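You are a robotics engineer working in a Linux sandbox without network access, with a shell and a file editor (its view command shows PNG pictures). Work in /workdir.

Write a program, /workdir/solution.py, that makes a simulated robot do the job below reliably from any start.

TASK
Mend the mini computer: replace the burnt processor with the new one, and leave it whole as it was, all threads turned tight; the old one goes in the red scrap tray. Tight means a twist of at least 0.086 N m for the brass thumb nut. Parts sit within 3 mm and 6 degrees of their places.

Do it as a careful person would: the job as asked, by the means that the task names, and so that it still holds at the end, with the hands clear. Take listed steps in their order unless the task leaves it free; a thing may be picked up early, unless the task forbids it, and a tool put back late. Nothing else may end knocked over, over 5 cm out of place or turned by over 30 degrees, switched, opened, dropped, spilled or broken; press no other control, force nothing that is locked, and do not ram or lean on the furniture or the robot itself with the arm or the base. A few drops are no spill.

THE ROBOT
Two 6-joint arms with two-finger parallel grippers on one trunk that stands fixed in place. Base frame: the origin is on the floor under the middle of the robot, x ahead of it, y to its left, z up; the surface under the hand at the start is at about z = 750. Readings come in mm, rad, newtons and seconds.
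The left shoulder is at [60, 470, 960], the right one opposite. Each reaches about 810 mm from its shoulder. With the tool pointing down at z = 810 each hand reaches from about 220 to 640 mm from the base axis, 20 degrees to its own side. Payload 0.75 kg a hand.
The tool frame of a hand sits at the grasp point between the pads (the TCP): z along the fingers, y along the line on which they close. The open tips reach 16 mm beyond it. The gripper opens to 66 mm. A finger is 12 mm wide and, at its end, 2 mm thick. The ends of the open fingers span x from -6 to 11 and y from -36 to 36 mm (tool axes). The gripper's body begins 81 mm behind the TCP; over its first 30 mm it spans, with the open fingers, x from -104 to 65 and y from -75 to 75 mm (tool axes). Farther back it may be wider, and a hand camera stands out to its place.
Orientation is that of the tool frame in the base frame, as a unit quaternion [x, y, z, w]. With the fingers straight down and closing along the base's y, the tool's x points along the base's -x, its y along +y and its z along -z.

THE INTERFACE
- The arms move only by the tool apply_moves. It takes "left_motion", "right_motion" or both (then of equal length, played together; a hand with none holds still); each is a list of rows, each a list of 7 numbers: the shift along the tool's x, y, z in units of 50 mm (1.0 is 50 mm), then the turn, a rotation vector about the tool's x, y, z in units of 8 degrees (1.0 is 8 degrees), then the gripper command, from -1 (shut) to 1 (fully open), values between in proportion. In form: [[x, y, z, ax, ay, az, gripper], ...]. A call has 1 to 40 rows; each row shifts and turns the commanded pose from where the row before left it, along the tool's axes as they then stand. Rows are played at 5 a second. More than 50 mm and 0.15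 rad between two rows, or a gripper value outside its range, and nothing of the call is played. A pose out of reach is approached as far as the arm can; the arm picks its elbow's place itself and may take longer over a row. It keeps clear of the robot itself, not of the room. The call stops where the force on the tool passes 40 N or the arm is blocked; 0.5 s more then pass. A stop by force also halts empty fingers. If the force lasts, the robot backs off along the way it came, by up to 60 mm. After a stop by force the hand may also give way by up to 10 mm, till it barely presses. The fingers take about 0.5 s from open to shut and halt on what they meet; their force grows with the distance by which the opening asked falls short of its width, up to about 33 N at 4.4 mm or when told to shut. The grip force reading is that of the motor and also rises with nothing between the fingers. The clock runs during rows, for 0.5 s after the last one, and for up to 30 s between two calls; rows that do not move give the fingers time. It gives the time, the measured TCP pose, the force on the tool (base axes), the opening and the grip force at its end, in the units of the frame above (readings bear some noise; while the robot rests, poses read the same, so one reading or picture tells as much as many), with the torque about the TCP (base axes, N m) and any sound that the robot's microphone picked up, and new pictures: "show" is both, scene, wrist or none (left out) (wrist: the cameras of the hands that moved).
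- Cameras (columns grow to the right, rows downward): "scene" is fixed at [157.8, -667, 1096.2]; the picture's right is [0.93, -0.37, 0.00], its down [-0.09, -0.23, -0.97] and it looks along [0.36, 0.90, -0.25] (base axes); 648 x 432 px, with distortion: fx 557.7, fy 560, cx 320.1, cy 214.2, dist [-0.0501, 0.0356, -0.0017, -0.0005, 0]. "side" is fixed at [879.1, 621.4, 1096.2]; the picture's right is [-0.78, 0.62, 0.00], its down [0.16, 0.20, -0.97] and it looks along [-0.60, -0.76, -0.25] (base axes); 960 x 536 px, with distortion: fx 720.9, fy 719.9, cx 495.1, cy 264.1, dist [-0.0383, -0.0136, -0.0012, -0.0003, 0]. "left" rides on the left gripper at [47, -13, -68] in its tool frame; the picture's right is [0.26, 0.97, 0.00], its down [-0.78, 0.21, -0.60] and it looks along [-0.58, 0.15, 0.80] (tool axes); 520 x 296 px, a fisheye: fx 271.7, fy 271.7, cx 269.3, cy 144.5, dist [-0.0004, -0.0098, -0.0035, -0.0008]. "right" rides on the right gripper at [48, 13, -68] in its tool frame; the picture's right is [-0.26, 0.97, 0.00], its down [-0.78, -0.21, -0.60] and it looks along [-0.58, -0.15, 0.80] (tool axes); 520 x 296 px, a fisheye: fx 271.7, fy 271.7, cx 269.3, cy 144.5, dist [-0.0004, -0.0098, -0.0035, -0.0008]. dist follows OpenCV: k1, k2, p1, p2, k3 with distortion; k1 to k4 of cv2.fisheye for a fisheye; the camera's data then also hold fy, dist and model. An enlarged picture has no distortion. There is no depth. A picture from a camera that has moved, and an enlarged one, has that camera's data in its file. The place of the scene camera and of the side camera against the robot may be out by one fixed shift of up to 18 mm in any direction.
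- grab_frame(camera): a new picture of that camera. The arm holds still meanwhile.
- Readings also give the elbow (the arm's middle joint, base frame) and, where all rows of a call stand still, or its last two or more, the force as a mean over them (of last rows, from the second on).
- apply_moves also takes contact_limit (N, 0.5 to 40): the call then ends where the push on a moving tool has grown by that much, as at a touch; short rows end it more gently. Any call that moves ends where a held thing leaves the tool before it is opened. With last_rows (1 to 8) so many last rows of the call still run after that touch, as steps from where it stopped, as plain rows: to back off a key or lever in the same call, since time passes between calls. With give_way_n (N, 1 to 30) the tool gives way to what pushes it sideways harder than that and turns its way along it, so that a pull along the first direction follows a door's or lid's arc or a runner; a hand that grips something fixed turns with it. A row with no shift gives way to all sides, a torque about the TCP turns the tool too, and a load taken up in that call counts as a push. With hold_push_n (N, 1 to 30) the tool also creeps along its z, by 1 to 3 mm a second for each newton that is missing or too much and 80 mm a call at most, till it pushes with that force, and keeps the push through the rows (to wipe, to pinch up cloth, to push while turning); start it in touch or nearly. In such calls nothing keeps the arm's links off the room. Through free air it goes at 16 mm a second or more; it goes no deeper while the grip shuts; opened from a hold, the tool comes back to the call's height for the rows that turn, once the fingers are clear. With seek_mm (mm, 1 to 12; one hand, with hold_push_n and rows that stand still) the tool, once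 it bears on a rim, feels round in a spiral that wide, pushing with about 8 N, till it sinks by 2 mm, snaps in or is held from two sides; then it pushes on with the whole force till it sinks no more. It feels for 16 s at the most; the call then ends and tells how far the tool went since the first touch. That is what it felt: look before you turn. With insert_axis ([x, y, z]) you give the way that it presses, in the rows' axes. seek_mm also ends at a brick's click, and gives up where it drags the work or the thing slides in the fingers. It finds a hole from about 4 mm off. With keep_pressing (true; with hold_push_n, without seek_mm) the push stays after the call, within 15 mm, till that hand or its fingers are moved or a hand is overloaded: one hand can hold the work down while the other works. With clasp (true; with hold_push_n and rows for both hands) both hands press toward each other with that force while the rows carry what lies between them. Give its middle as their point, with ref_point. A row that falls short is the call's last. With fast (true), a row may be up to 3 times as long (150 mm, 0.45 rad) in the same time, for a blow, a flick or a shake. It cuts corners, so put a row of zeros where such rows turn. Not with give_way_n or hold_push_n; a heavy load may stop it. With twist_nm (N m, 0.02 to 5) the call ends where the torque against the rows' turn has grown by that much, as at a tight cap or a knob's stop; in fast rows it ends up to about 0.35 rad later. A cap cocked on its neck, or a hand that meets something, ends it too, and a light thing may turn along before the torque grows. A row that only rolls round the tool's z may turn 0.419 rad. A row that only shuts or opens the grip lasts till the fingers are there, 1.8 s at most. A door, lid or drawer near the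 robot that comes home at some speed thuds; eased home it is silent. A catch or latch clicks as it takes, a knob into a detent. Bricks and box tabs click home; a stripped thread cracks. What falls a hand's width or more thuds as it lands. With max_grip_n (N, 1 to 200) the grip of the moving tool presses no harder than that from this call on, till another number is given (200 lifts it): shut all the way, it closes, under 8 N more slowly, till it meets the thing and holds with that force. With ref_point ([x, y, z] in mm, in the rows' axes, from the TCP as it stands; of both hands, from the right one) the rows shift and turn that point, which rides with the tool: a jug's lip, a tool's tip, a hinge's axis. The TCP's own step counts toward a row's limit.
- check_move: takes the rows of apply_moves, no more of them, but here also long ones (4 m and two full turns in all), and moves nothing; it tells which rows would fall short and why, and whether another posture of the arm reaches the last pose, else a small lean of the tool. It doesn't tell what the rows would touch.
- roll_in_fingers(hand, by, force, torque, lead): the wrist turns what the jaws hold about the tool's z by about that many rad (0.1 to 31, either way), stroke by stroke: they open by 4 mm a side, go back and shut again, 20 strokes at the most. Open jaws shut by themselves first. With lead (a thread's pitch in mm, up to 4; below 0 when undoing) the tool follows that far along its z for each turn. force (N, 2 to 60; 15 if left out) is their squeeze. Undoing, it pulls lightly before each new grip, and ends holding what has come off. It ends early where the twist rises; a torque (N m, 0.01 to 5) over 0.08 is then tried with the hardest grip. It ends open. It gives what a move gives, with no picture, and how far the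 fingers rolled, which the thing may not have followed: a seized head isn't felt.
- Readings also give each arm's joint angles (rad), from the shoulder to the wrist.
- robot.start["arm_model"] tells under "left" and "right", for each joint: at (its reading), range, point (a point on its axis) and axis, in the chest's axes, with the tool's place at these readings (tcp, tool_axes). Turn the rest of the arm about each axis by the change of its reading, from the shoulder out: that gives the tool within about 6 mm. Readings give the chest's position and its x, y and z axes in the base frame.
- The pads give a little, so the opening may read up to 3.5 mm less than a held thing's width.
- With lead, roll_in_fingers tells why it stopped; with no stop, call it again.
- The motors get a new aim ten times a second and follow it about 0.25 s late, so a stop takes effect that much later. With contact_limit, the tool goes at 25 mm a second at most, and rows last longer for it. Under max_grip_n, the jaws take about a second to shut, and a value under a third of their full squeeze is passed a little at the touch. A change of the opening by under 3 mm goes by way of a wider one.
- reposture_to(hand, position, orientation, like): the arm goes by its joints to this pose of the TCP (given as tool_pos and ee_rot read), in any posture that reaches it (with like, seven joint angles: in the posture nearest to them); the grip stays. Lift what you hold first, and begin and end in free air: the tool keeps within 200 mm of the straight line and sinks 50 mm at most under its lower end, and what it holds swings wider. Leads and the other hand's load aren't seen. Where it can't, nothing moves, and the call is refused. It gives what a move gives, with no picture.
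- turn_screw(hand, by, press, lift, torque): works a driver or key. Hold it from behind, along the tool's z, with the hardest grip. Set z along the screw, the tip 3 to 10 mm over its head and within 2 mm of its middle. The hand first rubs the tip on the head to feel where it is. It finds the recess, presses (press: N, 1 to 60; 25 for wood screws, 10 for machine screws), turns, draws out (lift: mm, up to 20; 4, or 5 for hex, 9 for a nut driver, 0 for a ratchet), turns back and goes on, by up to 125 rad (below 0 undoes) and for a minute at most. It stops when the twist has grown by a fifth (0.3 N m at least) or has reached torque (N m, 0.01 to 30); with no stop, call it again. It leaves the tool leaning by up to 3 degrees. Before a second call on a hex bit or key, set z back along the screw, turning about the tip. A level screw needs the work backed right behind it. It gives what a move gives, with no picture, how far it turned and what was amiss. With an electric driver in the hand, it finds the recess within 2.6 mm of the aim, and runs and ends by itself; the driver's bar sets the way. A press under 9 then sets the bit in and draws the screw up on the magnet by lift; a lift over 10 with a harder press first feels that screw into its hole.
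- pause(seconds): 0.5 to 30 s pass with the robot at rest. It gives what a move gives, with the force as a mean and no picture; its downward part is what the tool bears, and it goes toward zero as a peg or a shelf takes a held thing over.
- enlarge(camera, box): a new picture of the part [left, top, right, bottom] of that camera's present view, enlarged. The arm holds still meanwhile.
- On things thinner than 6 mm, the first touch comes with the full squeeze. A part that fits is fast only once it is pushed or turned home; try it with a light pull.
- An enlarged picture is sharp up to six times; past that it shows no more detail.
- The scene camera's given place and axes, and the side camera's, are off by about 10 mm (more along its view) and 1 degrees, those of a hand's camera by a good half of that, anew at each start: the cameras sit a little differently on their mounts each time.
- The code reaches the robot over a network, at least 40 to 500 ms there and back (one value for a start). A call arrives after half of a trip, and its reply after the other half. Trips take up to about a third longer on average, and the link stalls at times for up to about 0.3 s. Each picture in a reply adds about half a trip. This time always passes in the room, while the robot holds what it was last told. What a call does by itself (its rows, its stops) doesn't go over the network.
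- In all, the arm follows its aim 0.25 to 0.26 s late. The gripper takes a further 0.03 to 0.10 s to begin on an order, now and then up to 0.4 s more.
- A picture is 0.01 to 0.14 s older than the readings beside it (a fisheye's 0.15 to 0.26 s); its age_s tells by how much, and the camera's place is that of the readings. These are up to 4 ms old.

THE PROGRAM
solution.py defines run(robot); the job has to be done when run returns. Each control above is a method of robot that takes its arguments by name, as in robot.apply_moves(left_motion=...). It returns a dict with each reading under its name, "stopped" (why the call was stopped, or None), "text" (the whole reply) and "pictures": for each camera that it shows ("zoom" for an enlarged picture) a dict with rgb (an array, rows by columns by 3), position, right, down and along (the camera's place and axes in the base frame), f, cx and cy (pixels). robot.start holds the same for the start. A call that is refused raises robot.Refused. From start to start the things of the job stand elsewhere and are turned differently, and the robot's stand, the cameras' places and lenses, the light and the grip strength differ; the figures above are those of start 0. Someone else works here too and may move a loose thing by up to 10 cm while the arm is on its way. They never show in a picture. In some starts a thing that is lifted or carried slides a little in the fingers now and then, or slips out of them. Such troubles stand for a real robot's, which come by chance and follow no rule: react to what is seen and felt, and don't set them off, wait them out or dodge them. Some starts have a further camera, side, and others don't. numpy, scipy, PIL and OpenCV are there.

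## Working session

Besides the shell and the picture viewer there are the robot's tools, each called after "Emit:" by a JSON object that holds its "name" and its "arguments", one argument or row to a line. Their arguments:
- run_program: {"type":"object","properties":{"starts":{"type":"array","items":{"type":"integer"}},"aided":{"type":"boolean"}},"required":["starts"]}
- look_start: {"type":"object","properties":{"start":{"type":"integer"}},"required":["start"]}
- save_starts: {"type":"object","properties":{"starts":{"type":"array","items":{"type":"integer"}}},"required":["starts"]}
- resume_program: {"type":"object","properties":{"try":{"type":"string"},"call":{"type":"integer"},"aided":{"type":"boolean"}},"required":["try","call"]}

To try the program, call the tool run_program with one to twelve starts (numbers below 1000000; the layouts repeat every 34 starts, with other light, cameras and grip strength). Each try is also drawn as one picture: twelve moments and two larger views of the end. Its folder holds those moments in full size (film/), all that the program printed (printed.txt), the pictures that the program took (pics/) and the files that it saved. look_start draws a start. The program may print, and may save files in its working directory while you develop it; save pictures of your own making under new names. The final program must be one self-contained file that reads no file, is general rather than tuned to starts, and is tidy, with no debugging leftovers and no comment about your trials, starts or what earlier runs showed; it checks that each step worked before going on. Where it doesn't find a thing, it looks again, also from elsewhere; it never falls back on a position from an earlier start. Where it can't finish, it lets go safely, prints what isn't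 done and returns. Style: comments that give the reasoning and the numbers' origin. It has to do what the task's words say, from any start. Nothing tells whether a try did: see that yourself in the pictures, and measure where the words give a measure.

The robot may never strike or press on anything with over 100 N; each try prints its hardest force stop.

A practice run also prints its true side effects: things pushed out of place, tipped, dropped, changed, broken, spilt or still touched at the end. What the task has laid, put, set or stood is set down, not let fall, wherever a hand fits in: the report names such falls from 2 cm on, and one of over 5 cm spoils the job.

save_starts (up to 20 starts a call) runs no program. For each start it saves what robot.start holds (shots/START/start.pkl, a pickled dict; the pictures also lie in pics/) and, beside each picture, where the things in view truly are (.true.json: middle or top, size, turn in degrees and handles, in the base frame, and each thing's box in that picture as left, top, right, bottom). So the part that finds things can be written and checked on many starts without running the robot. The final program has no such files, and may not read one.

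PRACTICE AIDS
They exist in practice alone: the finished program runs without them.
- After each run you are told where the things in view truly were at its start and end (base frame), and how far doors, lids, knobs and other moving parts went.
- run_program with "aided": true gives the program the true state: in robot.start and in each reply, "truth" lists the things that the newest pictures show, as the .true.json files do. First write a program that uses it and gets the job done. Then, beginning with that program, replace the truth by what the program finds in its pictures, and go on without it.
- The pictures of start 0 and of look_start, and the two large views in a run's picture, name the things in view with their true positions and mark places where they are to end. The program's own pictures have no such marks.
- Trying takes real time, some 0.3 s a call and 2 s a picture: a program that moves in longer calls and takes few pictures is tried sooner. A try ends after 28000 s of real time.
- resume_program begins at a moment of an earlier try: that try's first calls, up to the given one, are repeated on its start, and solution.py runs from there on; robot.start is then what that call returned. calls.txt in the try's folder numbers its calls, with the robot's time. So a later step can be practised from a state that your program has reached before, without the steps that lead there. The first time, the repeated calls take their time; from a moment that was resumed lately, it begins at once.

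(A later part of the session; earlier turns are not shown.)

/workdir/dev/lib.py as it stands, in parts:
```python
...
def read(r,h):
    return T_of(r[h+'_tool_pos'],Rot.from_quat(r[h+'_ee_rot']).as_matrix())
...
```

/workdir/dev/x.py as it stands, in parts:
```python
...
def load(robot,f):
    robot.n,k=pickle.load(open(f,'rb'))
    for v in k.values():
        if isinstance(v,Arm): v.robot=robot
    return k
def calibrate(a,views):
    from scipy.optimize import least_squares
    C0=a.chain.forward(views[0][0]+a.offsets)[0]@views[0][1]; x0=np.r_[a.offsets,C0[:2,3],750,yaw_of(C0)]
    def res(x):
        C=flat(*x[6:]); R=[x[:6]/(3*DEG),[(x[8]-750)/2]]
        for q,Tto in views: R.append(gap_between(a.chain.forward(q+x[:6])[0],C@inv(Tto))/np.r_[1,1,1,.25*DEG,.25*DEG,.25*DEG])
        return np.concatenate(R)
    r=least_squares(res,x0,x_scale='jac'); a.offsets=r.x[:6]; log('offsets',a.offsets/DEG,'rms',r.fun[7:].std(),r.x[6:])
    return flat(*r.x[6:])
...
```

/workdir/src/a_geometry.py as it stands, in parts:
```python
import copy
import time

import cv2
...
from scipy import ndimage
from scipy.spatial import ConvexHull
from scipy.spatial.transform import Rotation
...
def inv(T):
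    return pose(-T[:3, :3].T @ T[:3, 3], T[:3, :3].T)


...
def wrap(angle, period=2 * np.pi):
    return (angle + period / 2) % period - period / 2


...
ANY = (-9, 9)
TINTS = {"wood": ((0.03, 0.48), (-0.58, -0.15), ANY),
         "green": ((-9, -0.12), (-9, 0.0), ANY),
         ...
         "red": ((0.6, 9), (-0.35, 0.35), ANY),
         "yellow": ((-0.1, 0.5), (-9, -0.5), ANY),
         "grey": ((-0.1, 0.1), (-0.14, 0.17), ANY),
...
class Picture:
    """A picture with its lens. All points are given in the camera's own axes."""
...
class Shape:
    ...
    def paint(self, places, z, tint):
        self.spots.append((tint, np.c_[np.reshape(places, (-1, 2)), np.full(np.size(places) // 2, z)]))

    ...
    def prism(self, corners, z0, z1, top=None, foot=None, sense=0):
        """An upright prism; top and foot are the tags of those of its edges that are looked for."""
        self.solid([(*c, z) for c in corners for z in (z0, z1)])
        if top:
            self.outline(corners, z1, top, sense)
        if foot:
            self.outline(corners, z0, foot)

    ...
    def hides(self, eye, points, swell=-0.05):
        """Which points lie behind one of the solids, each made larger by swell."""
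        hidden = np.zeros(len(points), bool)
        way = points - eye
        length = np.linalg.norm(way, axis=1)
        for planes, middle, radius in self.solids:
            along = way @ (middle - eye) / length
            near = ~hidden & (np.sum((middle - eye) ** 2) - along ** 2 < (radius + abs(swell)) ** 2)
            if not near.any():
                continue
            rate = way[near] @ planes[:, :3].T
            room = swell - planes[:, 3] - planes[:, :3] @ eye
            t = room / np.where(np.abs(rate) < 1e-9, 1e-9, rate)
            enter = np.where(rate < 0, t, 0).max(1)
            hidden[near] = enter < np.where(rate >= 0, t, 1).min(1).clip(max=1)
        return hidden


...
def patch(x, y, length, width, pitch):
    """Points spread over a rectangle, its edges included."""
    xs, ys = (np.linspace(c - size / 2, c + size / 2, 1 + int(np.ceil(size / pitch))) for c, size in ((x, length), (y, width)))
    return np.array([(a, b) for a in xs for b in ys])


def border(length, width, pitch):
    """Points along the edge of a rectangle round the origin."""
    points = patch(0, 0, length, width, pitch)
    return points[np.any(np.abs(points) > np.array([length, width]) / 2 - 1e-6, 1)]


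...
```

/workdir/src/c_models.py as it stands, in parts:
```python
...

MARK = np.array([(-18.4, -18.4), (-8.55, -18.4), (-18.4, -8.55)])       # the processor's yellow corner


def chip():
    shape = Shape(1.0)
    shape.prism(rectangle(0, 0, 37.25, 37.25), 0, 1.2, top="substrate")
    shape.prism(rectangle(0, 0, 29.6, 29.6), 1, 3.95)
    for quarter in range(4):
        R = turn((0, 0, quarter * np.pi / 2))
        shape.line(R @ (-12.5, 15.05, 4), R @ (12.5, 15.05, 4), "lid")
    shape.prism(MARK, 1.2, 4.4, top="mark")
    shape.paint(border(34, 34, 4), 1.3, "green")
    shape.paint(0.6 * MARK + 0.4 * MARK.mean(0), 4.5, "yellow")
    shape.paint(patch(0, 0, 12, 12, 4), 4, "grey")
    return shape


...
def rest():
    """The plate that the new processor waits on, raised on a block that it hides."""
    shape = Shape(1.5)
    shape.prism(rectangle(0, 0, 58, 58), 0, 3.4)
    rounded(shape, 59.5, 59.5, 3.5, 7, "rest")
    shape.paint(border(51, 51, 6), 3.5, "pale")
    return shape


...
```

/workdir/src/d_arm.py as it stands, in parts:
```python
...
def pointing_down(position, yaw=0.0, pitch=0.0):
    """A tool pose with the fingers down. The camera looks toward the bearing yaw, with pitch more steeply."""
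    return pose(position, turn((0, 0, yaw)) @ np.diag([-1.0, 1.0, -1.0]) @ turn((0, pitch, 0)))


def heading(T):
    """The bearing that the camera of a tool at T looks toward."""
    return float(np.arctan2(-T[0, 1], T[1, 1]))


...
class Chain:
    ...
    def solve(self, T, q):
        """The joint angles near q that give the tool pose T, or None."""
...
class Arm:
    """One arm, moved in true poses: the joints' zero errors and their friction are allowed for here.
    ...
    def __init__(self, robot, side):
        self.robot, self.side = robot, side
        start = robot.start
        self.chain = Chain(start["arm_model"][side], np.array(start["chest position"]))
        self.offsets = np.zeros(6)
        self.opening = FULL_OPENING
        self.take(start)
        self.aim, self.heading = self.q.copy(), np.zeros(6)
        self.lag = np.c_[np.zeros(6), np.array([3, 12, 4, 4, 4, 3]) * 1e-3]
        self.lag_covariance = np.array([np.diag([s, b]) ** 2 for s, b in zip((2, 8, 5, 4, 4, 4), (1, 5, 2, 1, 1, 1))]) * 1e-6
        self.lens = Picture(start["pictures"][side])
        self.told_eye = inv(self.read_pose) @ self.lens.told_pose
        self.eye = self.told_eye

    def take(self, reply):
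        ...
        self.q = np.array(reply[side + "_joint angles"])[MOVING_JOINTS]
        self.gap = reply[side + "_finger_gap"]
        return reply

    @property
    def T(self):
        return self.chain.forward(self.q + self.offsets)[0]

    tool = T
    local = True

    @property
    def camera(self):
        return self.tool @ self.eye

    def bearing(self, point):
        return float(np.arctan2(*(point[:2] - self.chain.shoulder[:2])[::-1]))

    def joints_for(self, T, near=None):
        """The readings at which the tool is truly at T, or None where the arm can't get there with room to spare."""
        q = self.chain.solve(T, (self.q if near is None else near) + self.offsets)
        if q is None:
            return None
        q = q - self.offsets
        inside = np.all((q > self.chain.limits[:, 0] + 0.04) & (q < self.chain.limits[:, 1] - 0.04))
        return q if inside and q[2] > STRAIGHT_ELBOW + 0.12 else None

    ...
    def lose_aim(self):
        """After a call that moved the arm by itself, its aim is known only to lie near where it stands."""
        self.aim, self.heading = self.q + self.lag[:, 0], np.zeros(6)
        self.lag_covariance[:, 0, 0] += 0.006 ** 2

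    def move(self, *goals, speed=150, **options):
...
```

View /tmp/m.png

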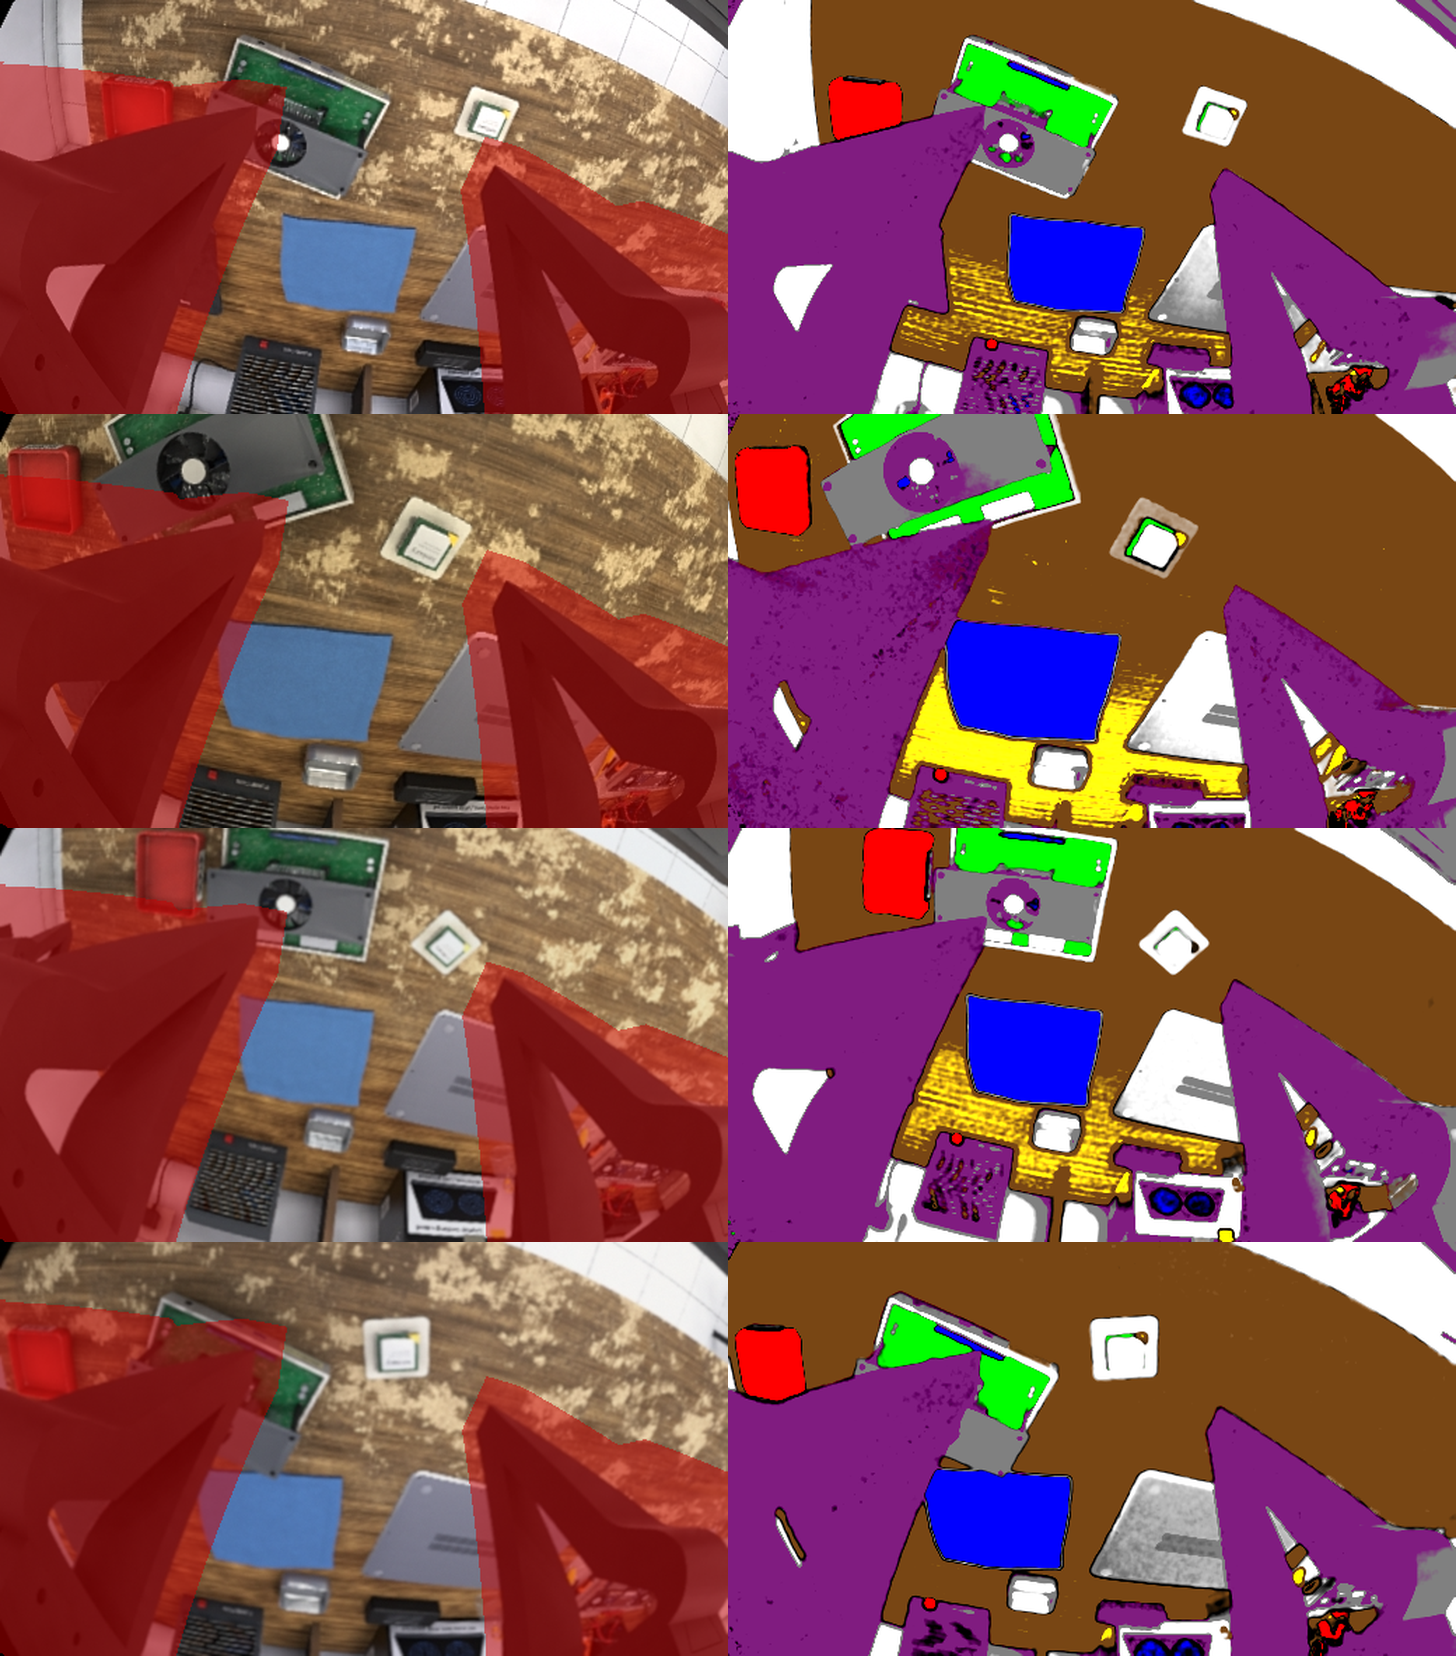

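```bash
cd /workdir; grep -rn "heard" runs/009_start13/log.txt runs/009_start13/calls.txt | head -3; tail -30 runs/022_start13/log.txt | cut -c1-220; tail -5 runs/022_start13/calls.txt | cut -c1-300; python - <<'E'
import pickle
s=pickle.load(open('/workdir/shots/0/start.pkl','rb')); print(s.keys()); print(s['arm_model']['left']['range'])
E
```

```text
runs/009_start13/log.txt:44:  # 34 apply_moves {} ['heard: pop']
490 turned q6 -2.700 t 695.0 [369.48 151.89 819.38]  F [2.2, -4.0, 6.3] [0.11, 0.01, -0.02] gap 16.8 32.9
492 back t 700.0 [369.44 153.07 816.72]  F [-1.5, 0.5, 1.0] [0.02, -0.07, -0.03] gap 28.4 0.1
493 see a thumb nut 0.79 141 [ 0.41 -0.14 -0.09] [ 0.4  -0.17 -0.  ]
[ 0.86  0.19  1.3  -0.05 -0.07  0.  ]
off [-0.49 -0.56 21.9 ] 2.69
saved at 494
495 shut t 702.6 [370.56 151.12 824.33]  F [-1.3, 1.8, -2.5] [-0.18, -0.29, -0.02] gap 16.4 32.9
  # 496 apply_moves {'twist_nm': 0.06} ['stopped in row 14 (left hand): the torque grew by the amount asked; the commanded pose is now the measured one']
496 turned q6 -2.203 t 708.4 [370.61 151.36 824.33]  F [-2.0, 1.3, -0.5] [-0.12, -0.1, -0.08] gap 16.3 33.0
saved at 496
497 step q6 -2.225 aim -2.250 t 709.6 [370.61 151.37 824.33]  F [0.5, -0.7, -1.0] [0.13, 0.2, 0.14] gap 16.3 33.4
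498 step q6 -2.274 aim -2.300 t 710.8 [370.61 151.37 824.33]  F [0.7, -1.3, 0.2] [0.01, 0.07, 0.13] gap 16.3 33.0
499 step q6 -2.321 aim -2.350 t 712.0 [370.61 151.38 824.33]  F [1.1, -1.2, 0.3] [0.0, 0.06, 0.15] gap 16.3 32.7
-86.70984386431128
501 step q6 -2.372 aim -2.400 t 713.9 [370.61 151.39 824.33]  F [1.0, -0.8, -0.9] [-0.06, 0.07, 0.15] gap 16.3 33.5
502 step q6 -2.424 aim -2.450 t 715.1 [370.61 151.4  824.33]  F [-0.1, 0.0, -0.3] [-0.06, -0.03, 0.14] gap 16.3 33.3
503 step q6 -2.468 aim -2.500 t 716.3 [370.61 151.4  824.33]  F [0.5, -1.0, 0.8] [-0.04, 0.01, 0.17] gap 16.3 33.1
504 see the computer 0.72 236 [ 0.09 -0.33  0.05] [-0.18 -0.78  0.09]
-86.61882398589134
505 step q6 -2.515 aim -2.550 t 717.9 [370.61 151.41 824.33]  F [1.6, -0.4, 0.1] [-0.09, 0.0, 0.15] gap 16.3 32.7
506 step q6 -2.566 aim -2.600 t 719.1 [370.61 151.42 824.33]  F [0.7, -1.0, 0.4] [-0.01, 0.05, 0.18] gap 16.3 32.7
507 step q6 -2.616 aim -2.650 t 720.3 [370.61 151.42 824.33]  F [0.8, -1.1, 0.2] [-0.02, 0.06, 0.23] gap 16.3 32.8
-86.72761857640651
509 step q6 -2.660 aim -2.700 t 721.9 [370.61 151.43 824.33]  F [0.4, -0.4, -0.1] [-0.02, 0.1, 0.23] gap 16.4 33.2
510 step q6 -2.709 aim -2.750 t 723.0 [370.61 151.44 824.33]  F [1.0, -1.2, -0.3] [-0.02, 0.13, 0.26] gap 16.4 32.4
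511 step q6 -2.777 aim -2.800 t 724.2 [370.62 151.44 824.33]  F [0.0, -0.4, -0.5] [-0.05, 0.01, 0.11] gap 16.4 33.2
512 see the computer 0.75 254 [0.33 0.74 0.99] [ 0.69  0.49 -0.16]
-86.88266354199469
513 step q6 -2.827 aim -2.850 t 725.9 [370.62 151.45 824.33]  F [0.3, 0.3, 4.1] [-0.12, 0.03, 0.02] gap 16.4 32.9
514 step q6 -2.875 aim -2.900 t 727.1 [370.62 151.46 824.33]  F [-0.1, 0.0, 3.2] [-0.18, 0.02, 0.12] gap 16.4 33.1
510 723.0 s apply_moves
511 724.2 s apply_moves
512 724.3 s enlarge
513 725.9 s apply_moves
514 727.1 s apply_moves
dict_keys(['stopped', 'text', 'time_s', 'left_tool_pos', 'left_ee_rot', 'left_force', 'left_torque', 'left_finger_gap', 'left_grasp_force', 'left_joint angles', 'left_elbow', 'right_tool_pos', 'right_ee_rot', 'right_force', 'right_torque', 'right_finger_gap', 'right_grasp_force', 'right_joint angles', 'right_elbow', 'chest position', 'chest axes', 'pictures', 'arm_model'])
[[-3.05433, 3.05433], [-1.81514, 1.22173], [0.0, 0.0], [0.03491, 3.10669], [-3.05433, 3.05433], [-1.8326, 2.19911], [-3.05433, 3.05433]]
```

```bash
cd /workdir; cp -r src /tmp/src_old; python - <<'E'
p='src/a_geometry.py'; s=open(p).read()
s=s.replace('''            t = room / np.where(np.abs(rate) < 1e-9, 1e-9, rate)
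''','''            rate[np.abs(rate) < 1e-9] = 1e-9
            t = room / rate
''')
s=s.replace('"wood": ((0.03, 0.48), (-0.58, -0.15), ANY)','"wood": ((-0.03, 0.48), (-0.62, -0.13), ANY)')
s=s.replace('"yellow": ((-0.1, 0.5), (-9, -0.5), ANY)','"yellow": ((-0.15, 0.5), (-9, -0.5), ANY)')
s=s.replace("import copy\nimport time\n","import copy\n").replace("from scipy.spatial import ConvexHull","from scipy.optimize import least_squares\nfrom scipy.spatial import ConvexHull")
open(p,'w').write(s)

p='src/c_models.py'; s=open(p).read()
s=s.replace('''MARK = np.array([(-18.4, -18.4), (-8.55, -18.4), (-18.4, -8.55)])       # the processor's yellow corner


def chip():
''','''MARK = patch(-15.2, -15.2, 2.4, 2.4, 1.2)       # points of a processor's yellow triangle, were it in its first corner


def chip():
''')
s=s.replace('''    shape.prism(MARK, 1.2, 4.4, top="mark")
''','').replace('''    shape.paint(0.6 * MARK + 0.4 * MARK.mean(0), 4.5, "yellow")
''','')
s=s.replace('''    shape.paint(border(51, 51, 6), 3.5, "pale")
''','''    shape.paint(border(51, 51, 6), 3.5, "pale")
''')
open(p,'w').write(s)

p='src/d_arm.py'; s=open(p).read()
s=s.replace('''        self.lens = Picture(start["pictures"][side])
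        self.told_eye = inv(self.read_pose) @ self.lens.told_pose
        self.eye = self.told_eye
''','''        self.lens = Picture(start["pictures"][side])
        self.eye = inv(self.read_pose) @ self.lens.told_pose        # the camera in the tool frame
        self.cast = np.zeros(2)
''')
s=s.replace('''    tool = T
    local = True

''','').replace("return self.tool @ self.eye","return self.T @ self.eye")
s=s.replace('''    def joints_for(self, T, near=None):
        """The readings at which the tool is truly at T, or None where the arm can't get there with room to spare."""
        q = self.chain.solve(T, (self.q if near is None else near) + self.offsets)
''','''    def distance(self, points):
        return np.linalg.norm(np.asarray(points)[..., :2] - self.chain.shoulder[:2], axis=-1)

    def twist(self, T):
        """How far the wrist is rolled from its middle with the tool at T."""
        return wrap(heading(T) - self.bearing(T[:3, 3]))

    def joints_for(self, T, near=None):
        """The readings at which the tool is truly at T, or None where the arm can't get there with room to spare."""
        if near is None:
            near = np.r_[self.bearing(T[:3, 3]), 0.3, 1.3, 0, 1.5, -self.twist(T)]      # elbow up, hand down
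        q = self.chain.solve(T, near + self.offsets)
''')
s=s.replace('''        """After a call that moved the arm by itself, its aim is known only to lie near where it stands."""
        self.aim, self.heading = self.q + self.lag[:, 0], np.zeros(6)
        self.lag_covariance[:, 0, 0] += 0.006 ** 2
''','''        """A stop sets the aim to about where the arm stands; what is left over shows as a new sag."""
        self.aim, self.heading = self.q.copy(), np.zeros(6)
        self.lag_covariance[:, 0, 0] += 0.006 ** 2
''')
open(p,'w').write(s)
E
python - <<'E'
import sys; sys.path.insert(0,'/workdir/dev')
for f in ('a_geometry','b_fit','c_models','d_arm'): exec(open(f'/workdir/src/{f}.py').read())
import pickle
class R: start=pickle.load(open('/workdir/shots/0/start.pkl','rb'))
for side in('left','right'):
    a=Arm(R,side); print(a.q,a.bearing(a.T[:3,3]),a.twist(a.T),a.joints_for(a.T).round(3))
    for r in (200,230,260,300,400,590):
      print(r,[None if (q:=a.joints_for(pointing_down((60+r,a.chain.shoulder[1],z),.5))) is None else q.round(2)[[1,2,4,5]].tolist() for z in (766,900,1050)])
E
```

```text
[ 0.611  0.208  1.424 -0.002  1.527  0.607] -0.6098404542025522 0.6064986740165272 [ 0.611  0.208  1.424 -0.002  1.527  0.607]
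200 [[0.14, 2.66, 0.34, 0.5], [-0.37, 2.51, 1.0, 0.5], [-0.53, 2.1, 1.57, 0.5]]
230 [[0.19, 2.56, 0.39, 0.5], [-0.26, 2.42, 0.99, 0.5], [-0.43, 2.02, 1.55, 0.5]]
260 [[0.25, 2.45, 0.45, 0.5], [-0.16, 2.32, 0.99, 0.5], [-0.33, 1.94, 1.53, 0.5]]
300 [[0.32, 2.3, 0.52, 0.5], [-0.04, 2.18, 1.0, 0.5], [-0.19, 1.82, 1.52, 0.5]]
400 [[0.52, 1.89, 0.73, 0.5], [0.25, 1.79, 1.1, 0.5], [0.14, 1.43, 1.57, 0.5]]
590 [[1.14, 0.65, 1.35, 0.5], None, None]
[0.922 0.361 1.131 0.    1.665 0.916] 0.9217928815908136 -0.9164650042695053 [ 0.922  0.361  1.131 -0.     1.665  0.916]
200 [[0.14, 2.66, 0.34, -0.5], [-0.37, 2.51, 1.0, -0.5], [-0.53, 2.1, 1.57, -0.5]]
230 [[0.19, 2.56, 0.39, -0.5], [-0.26, 2.42, 0.99, -0.5], [-0.43, 2.02, 1.54, -0.5]]
260 [[0.25, 2.45, 0.45, -0.5], [-0.16, 2.32, 0.99, -0.5], [-0.33, 1.94, 1.53, -0.5]]
300 [[0.32, 2.3, 0.52, -0.5], [-0.04, 2.18, 1.0, -0.5], [-0.19, 1.82, 1.52, -0.5]]
400 [[0.52, 1.89, 0.73, -0.5], [0.25, 1.79, 1.1, -0.5], [0.14, 1.43, 1.57, -0.5]]
590 [[1.14, 0.65, 1.35, -0.5], None, None]
```

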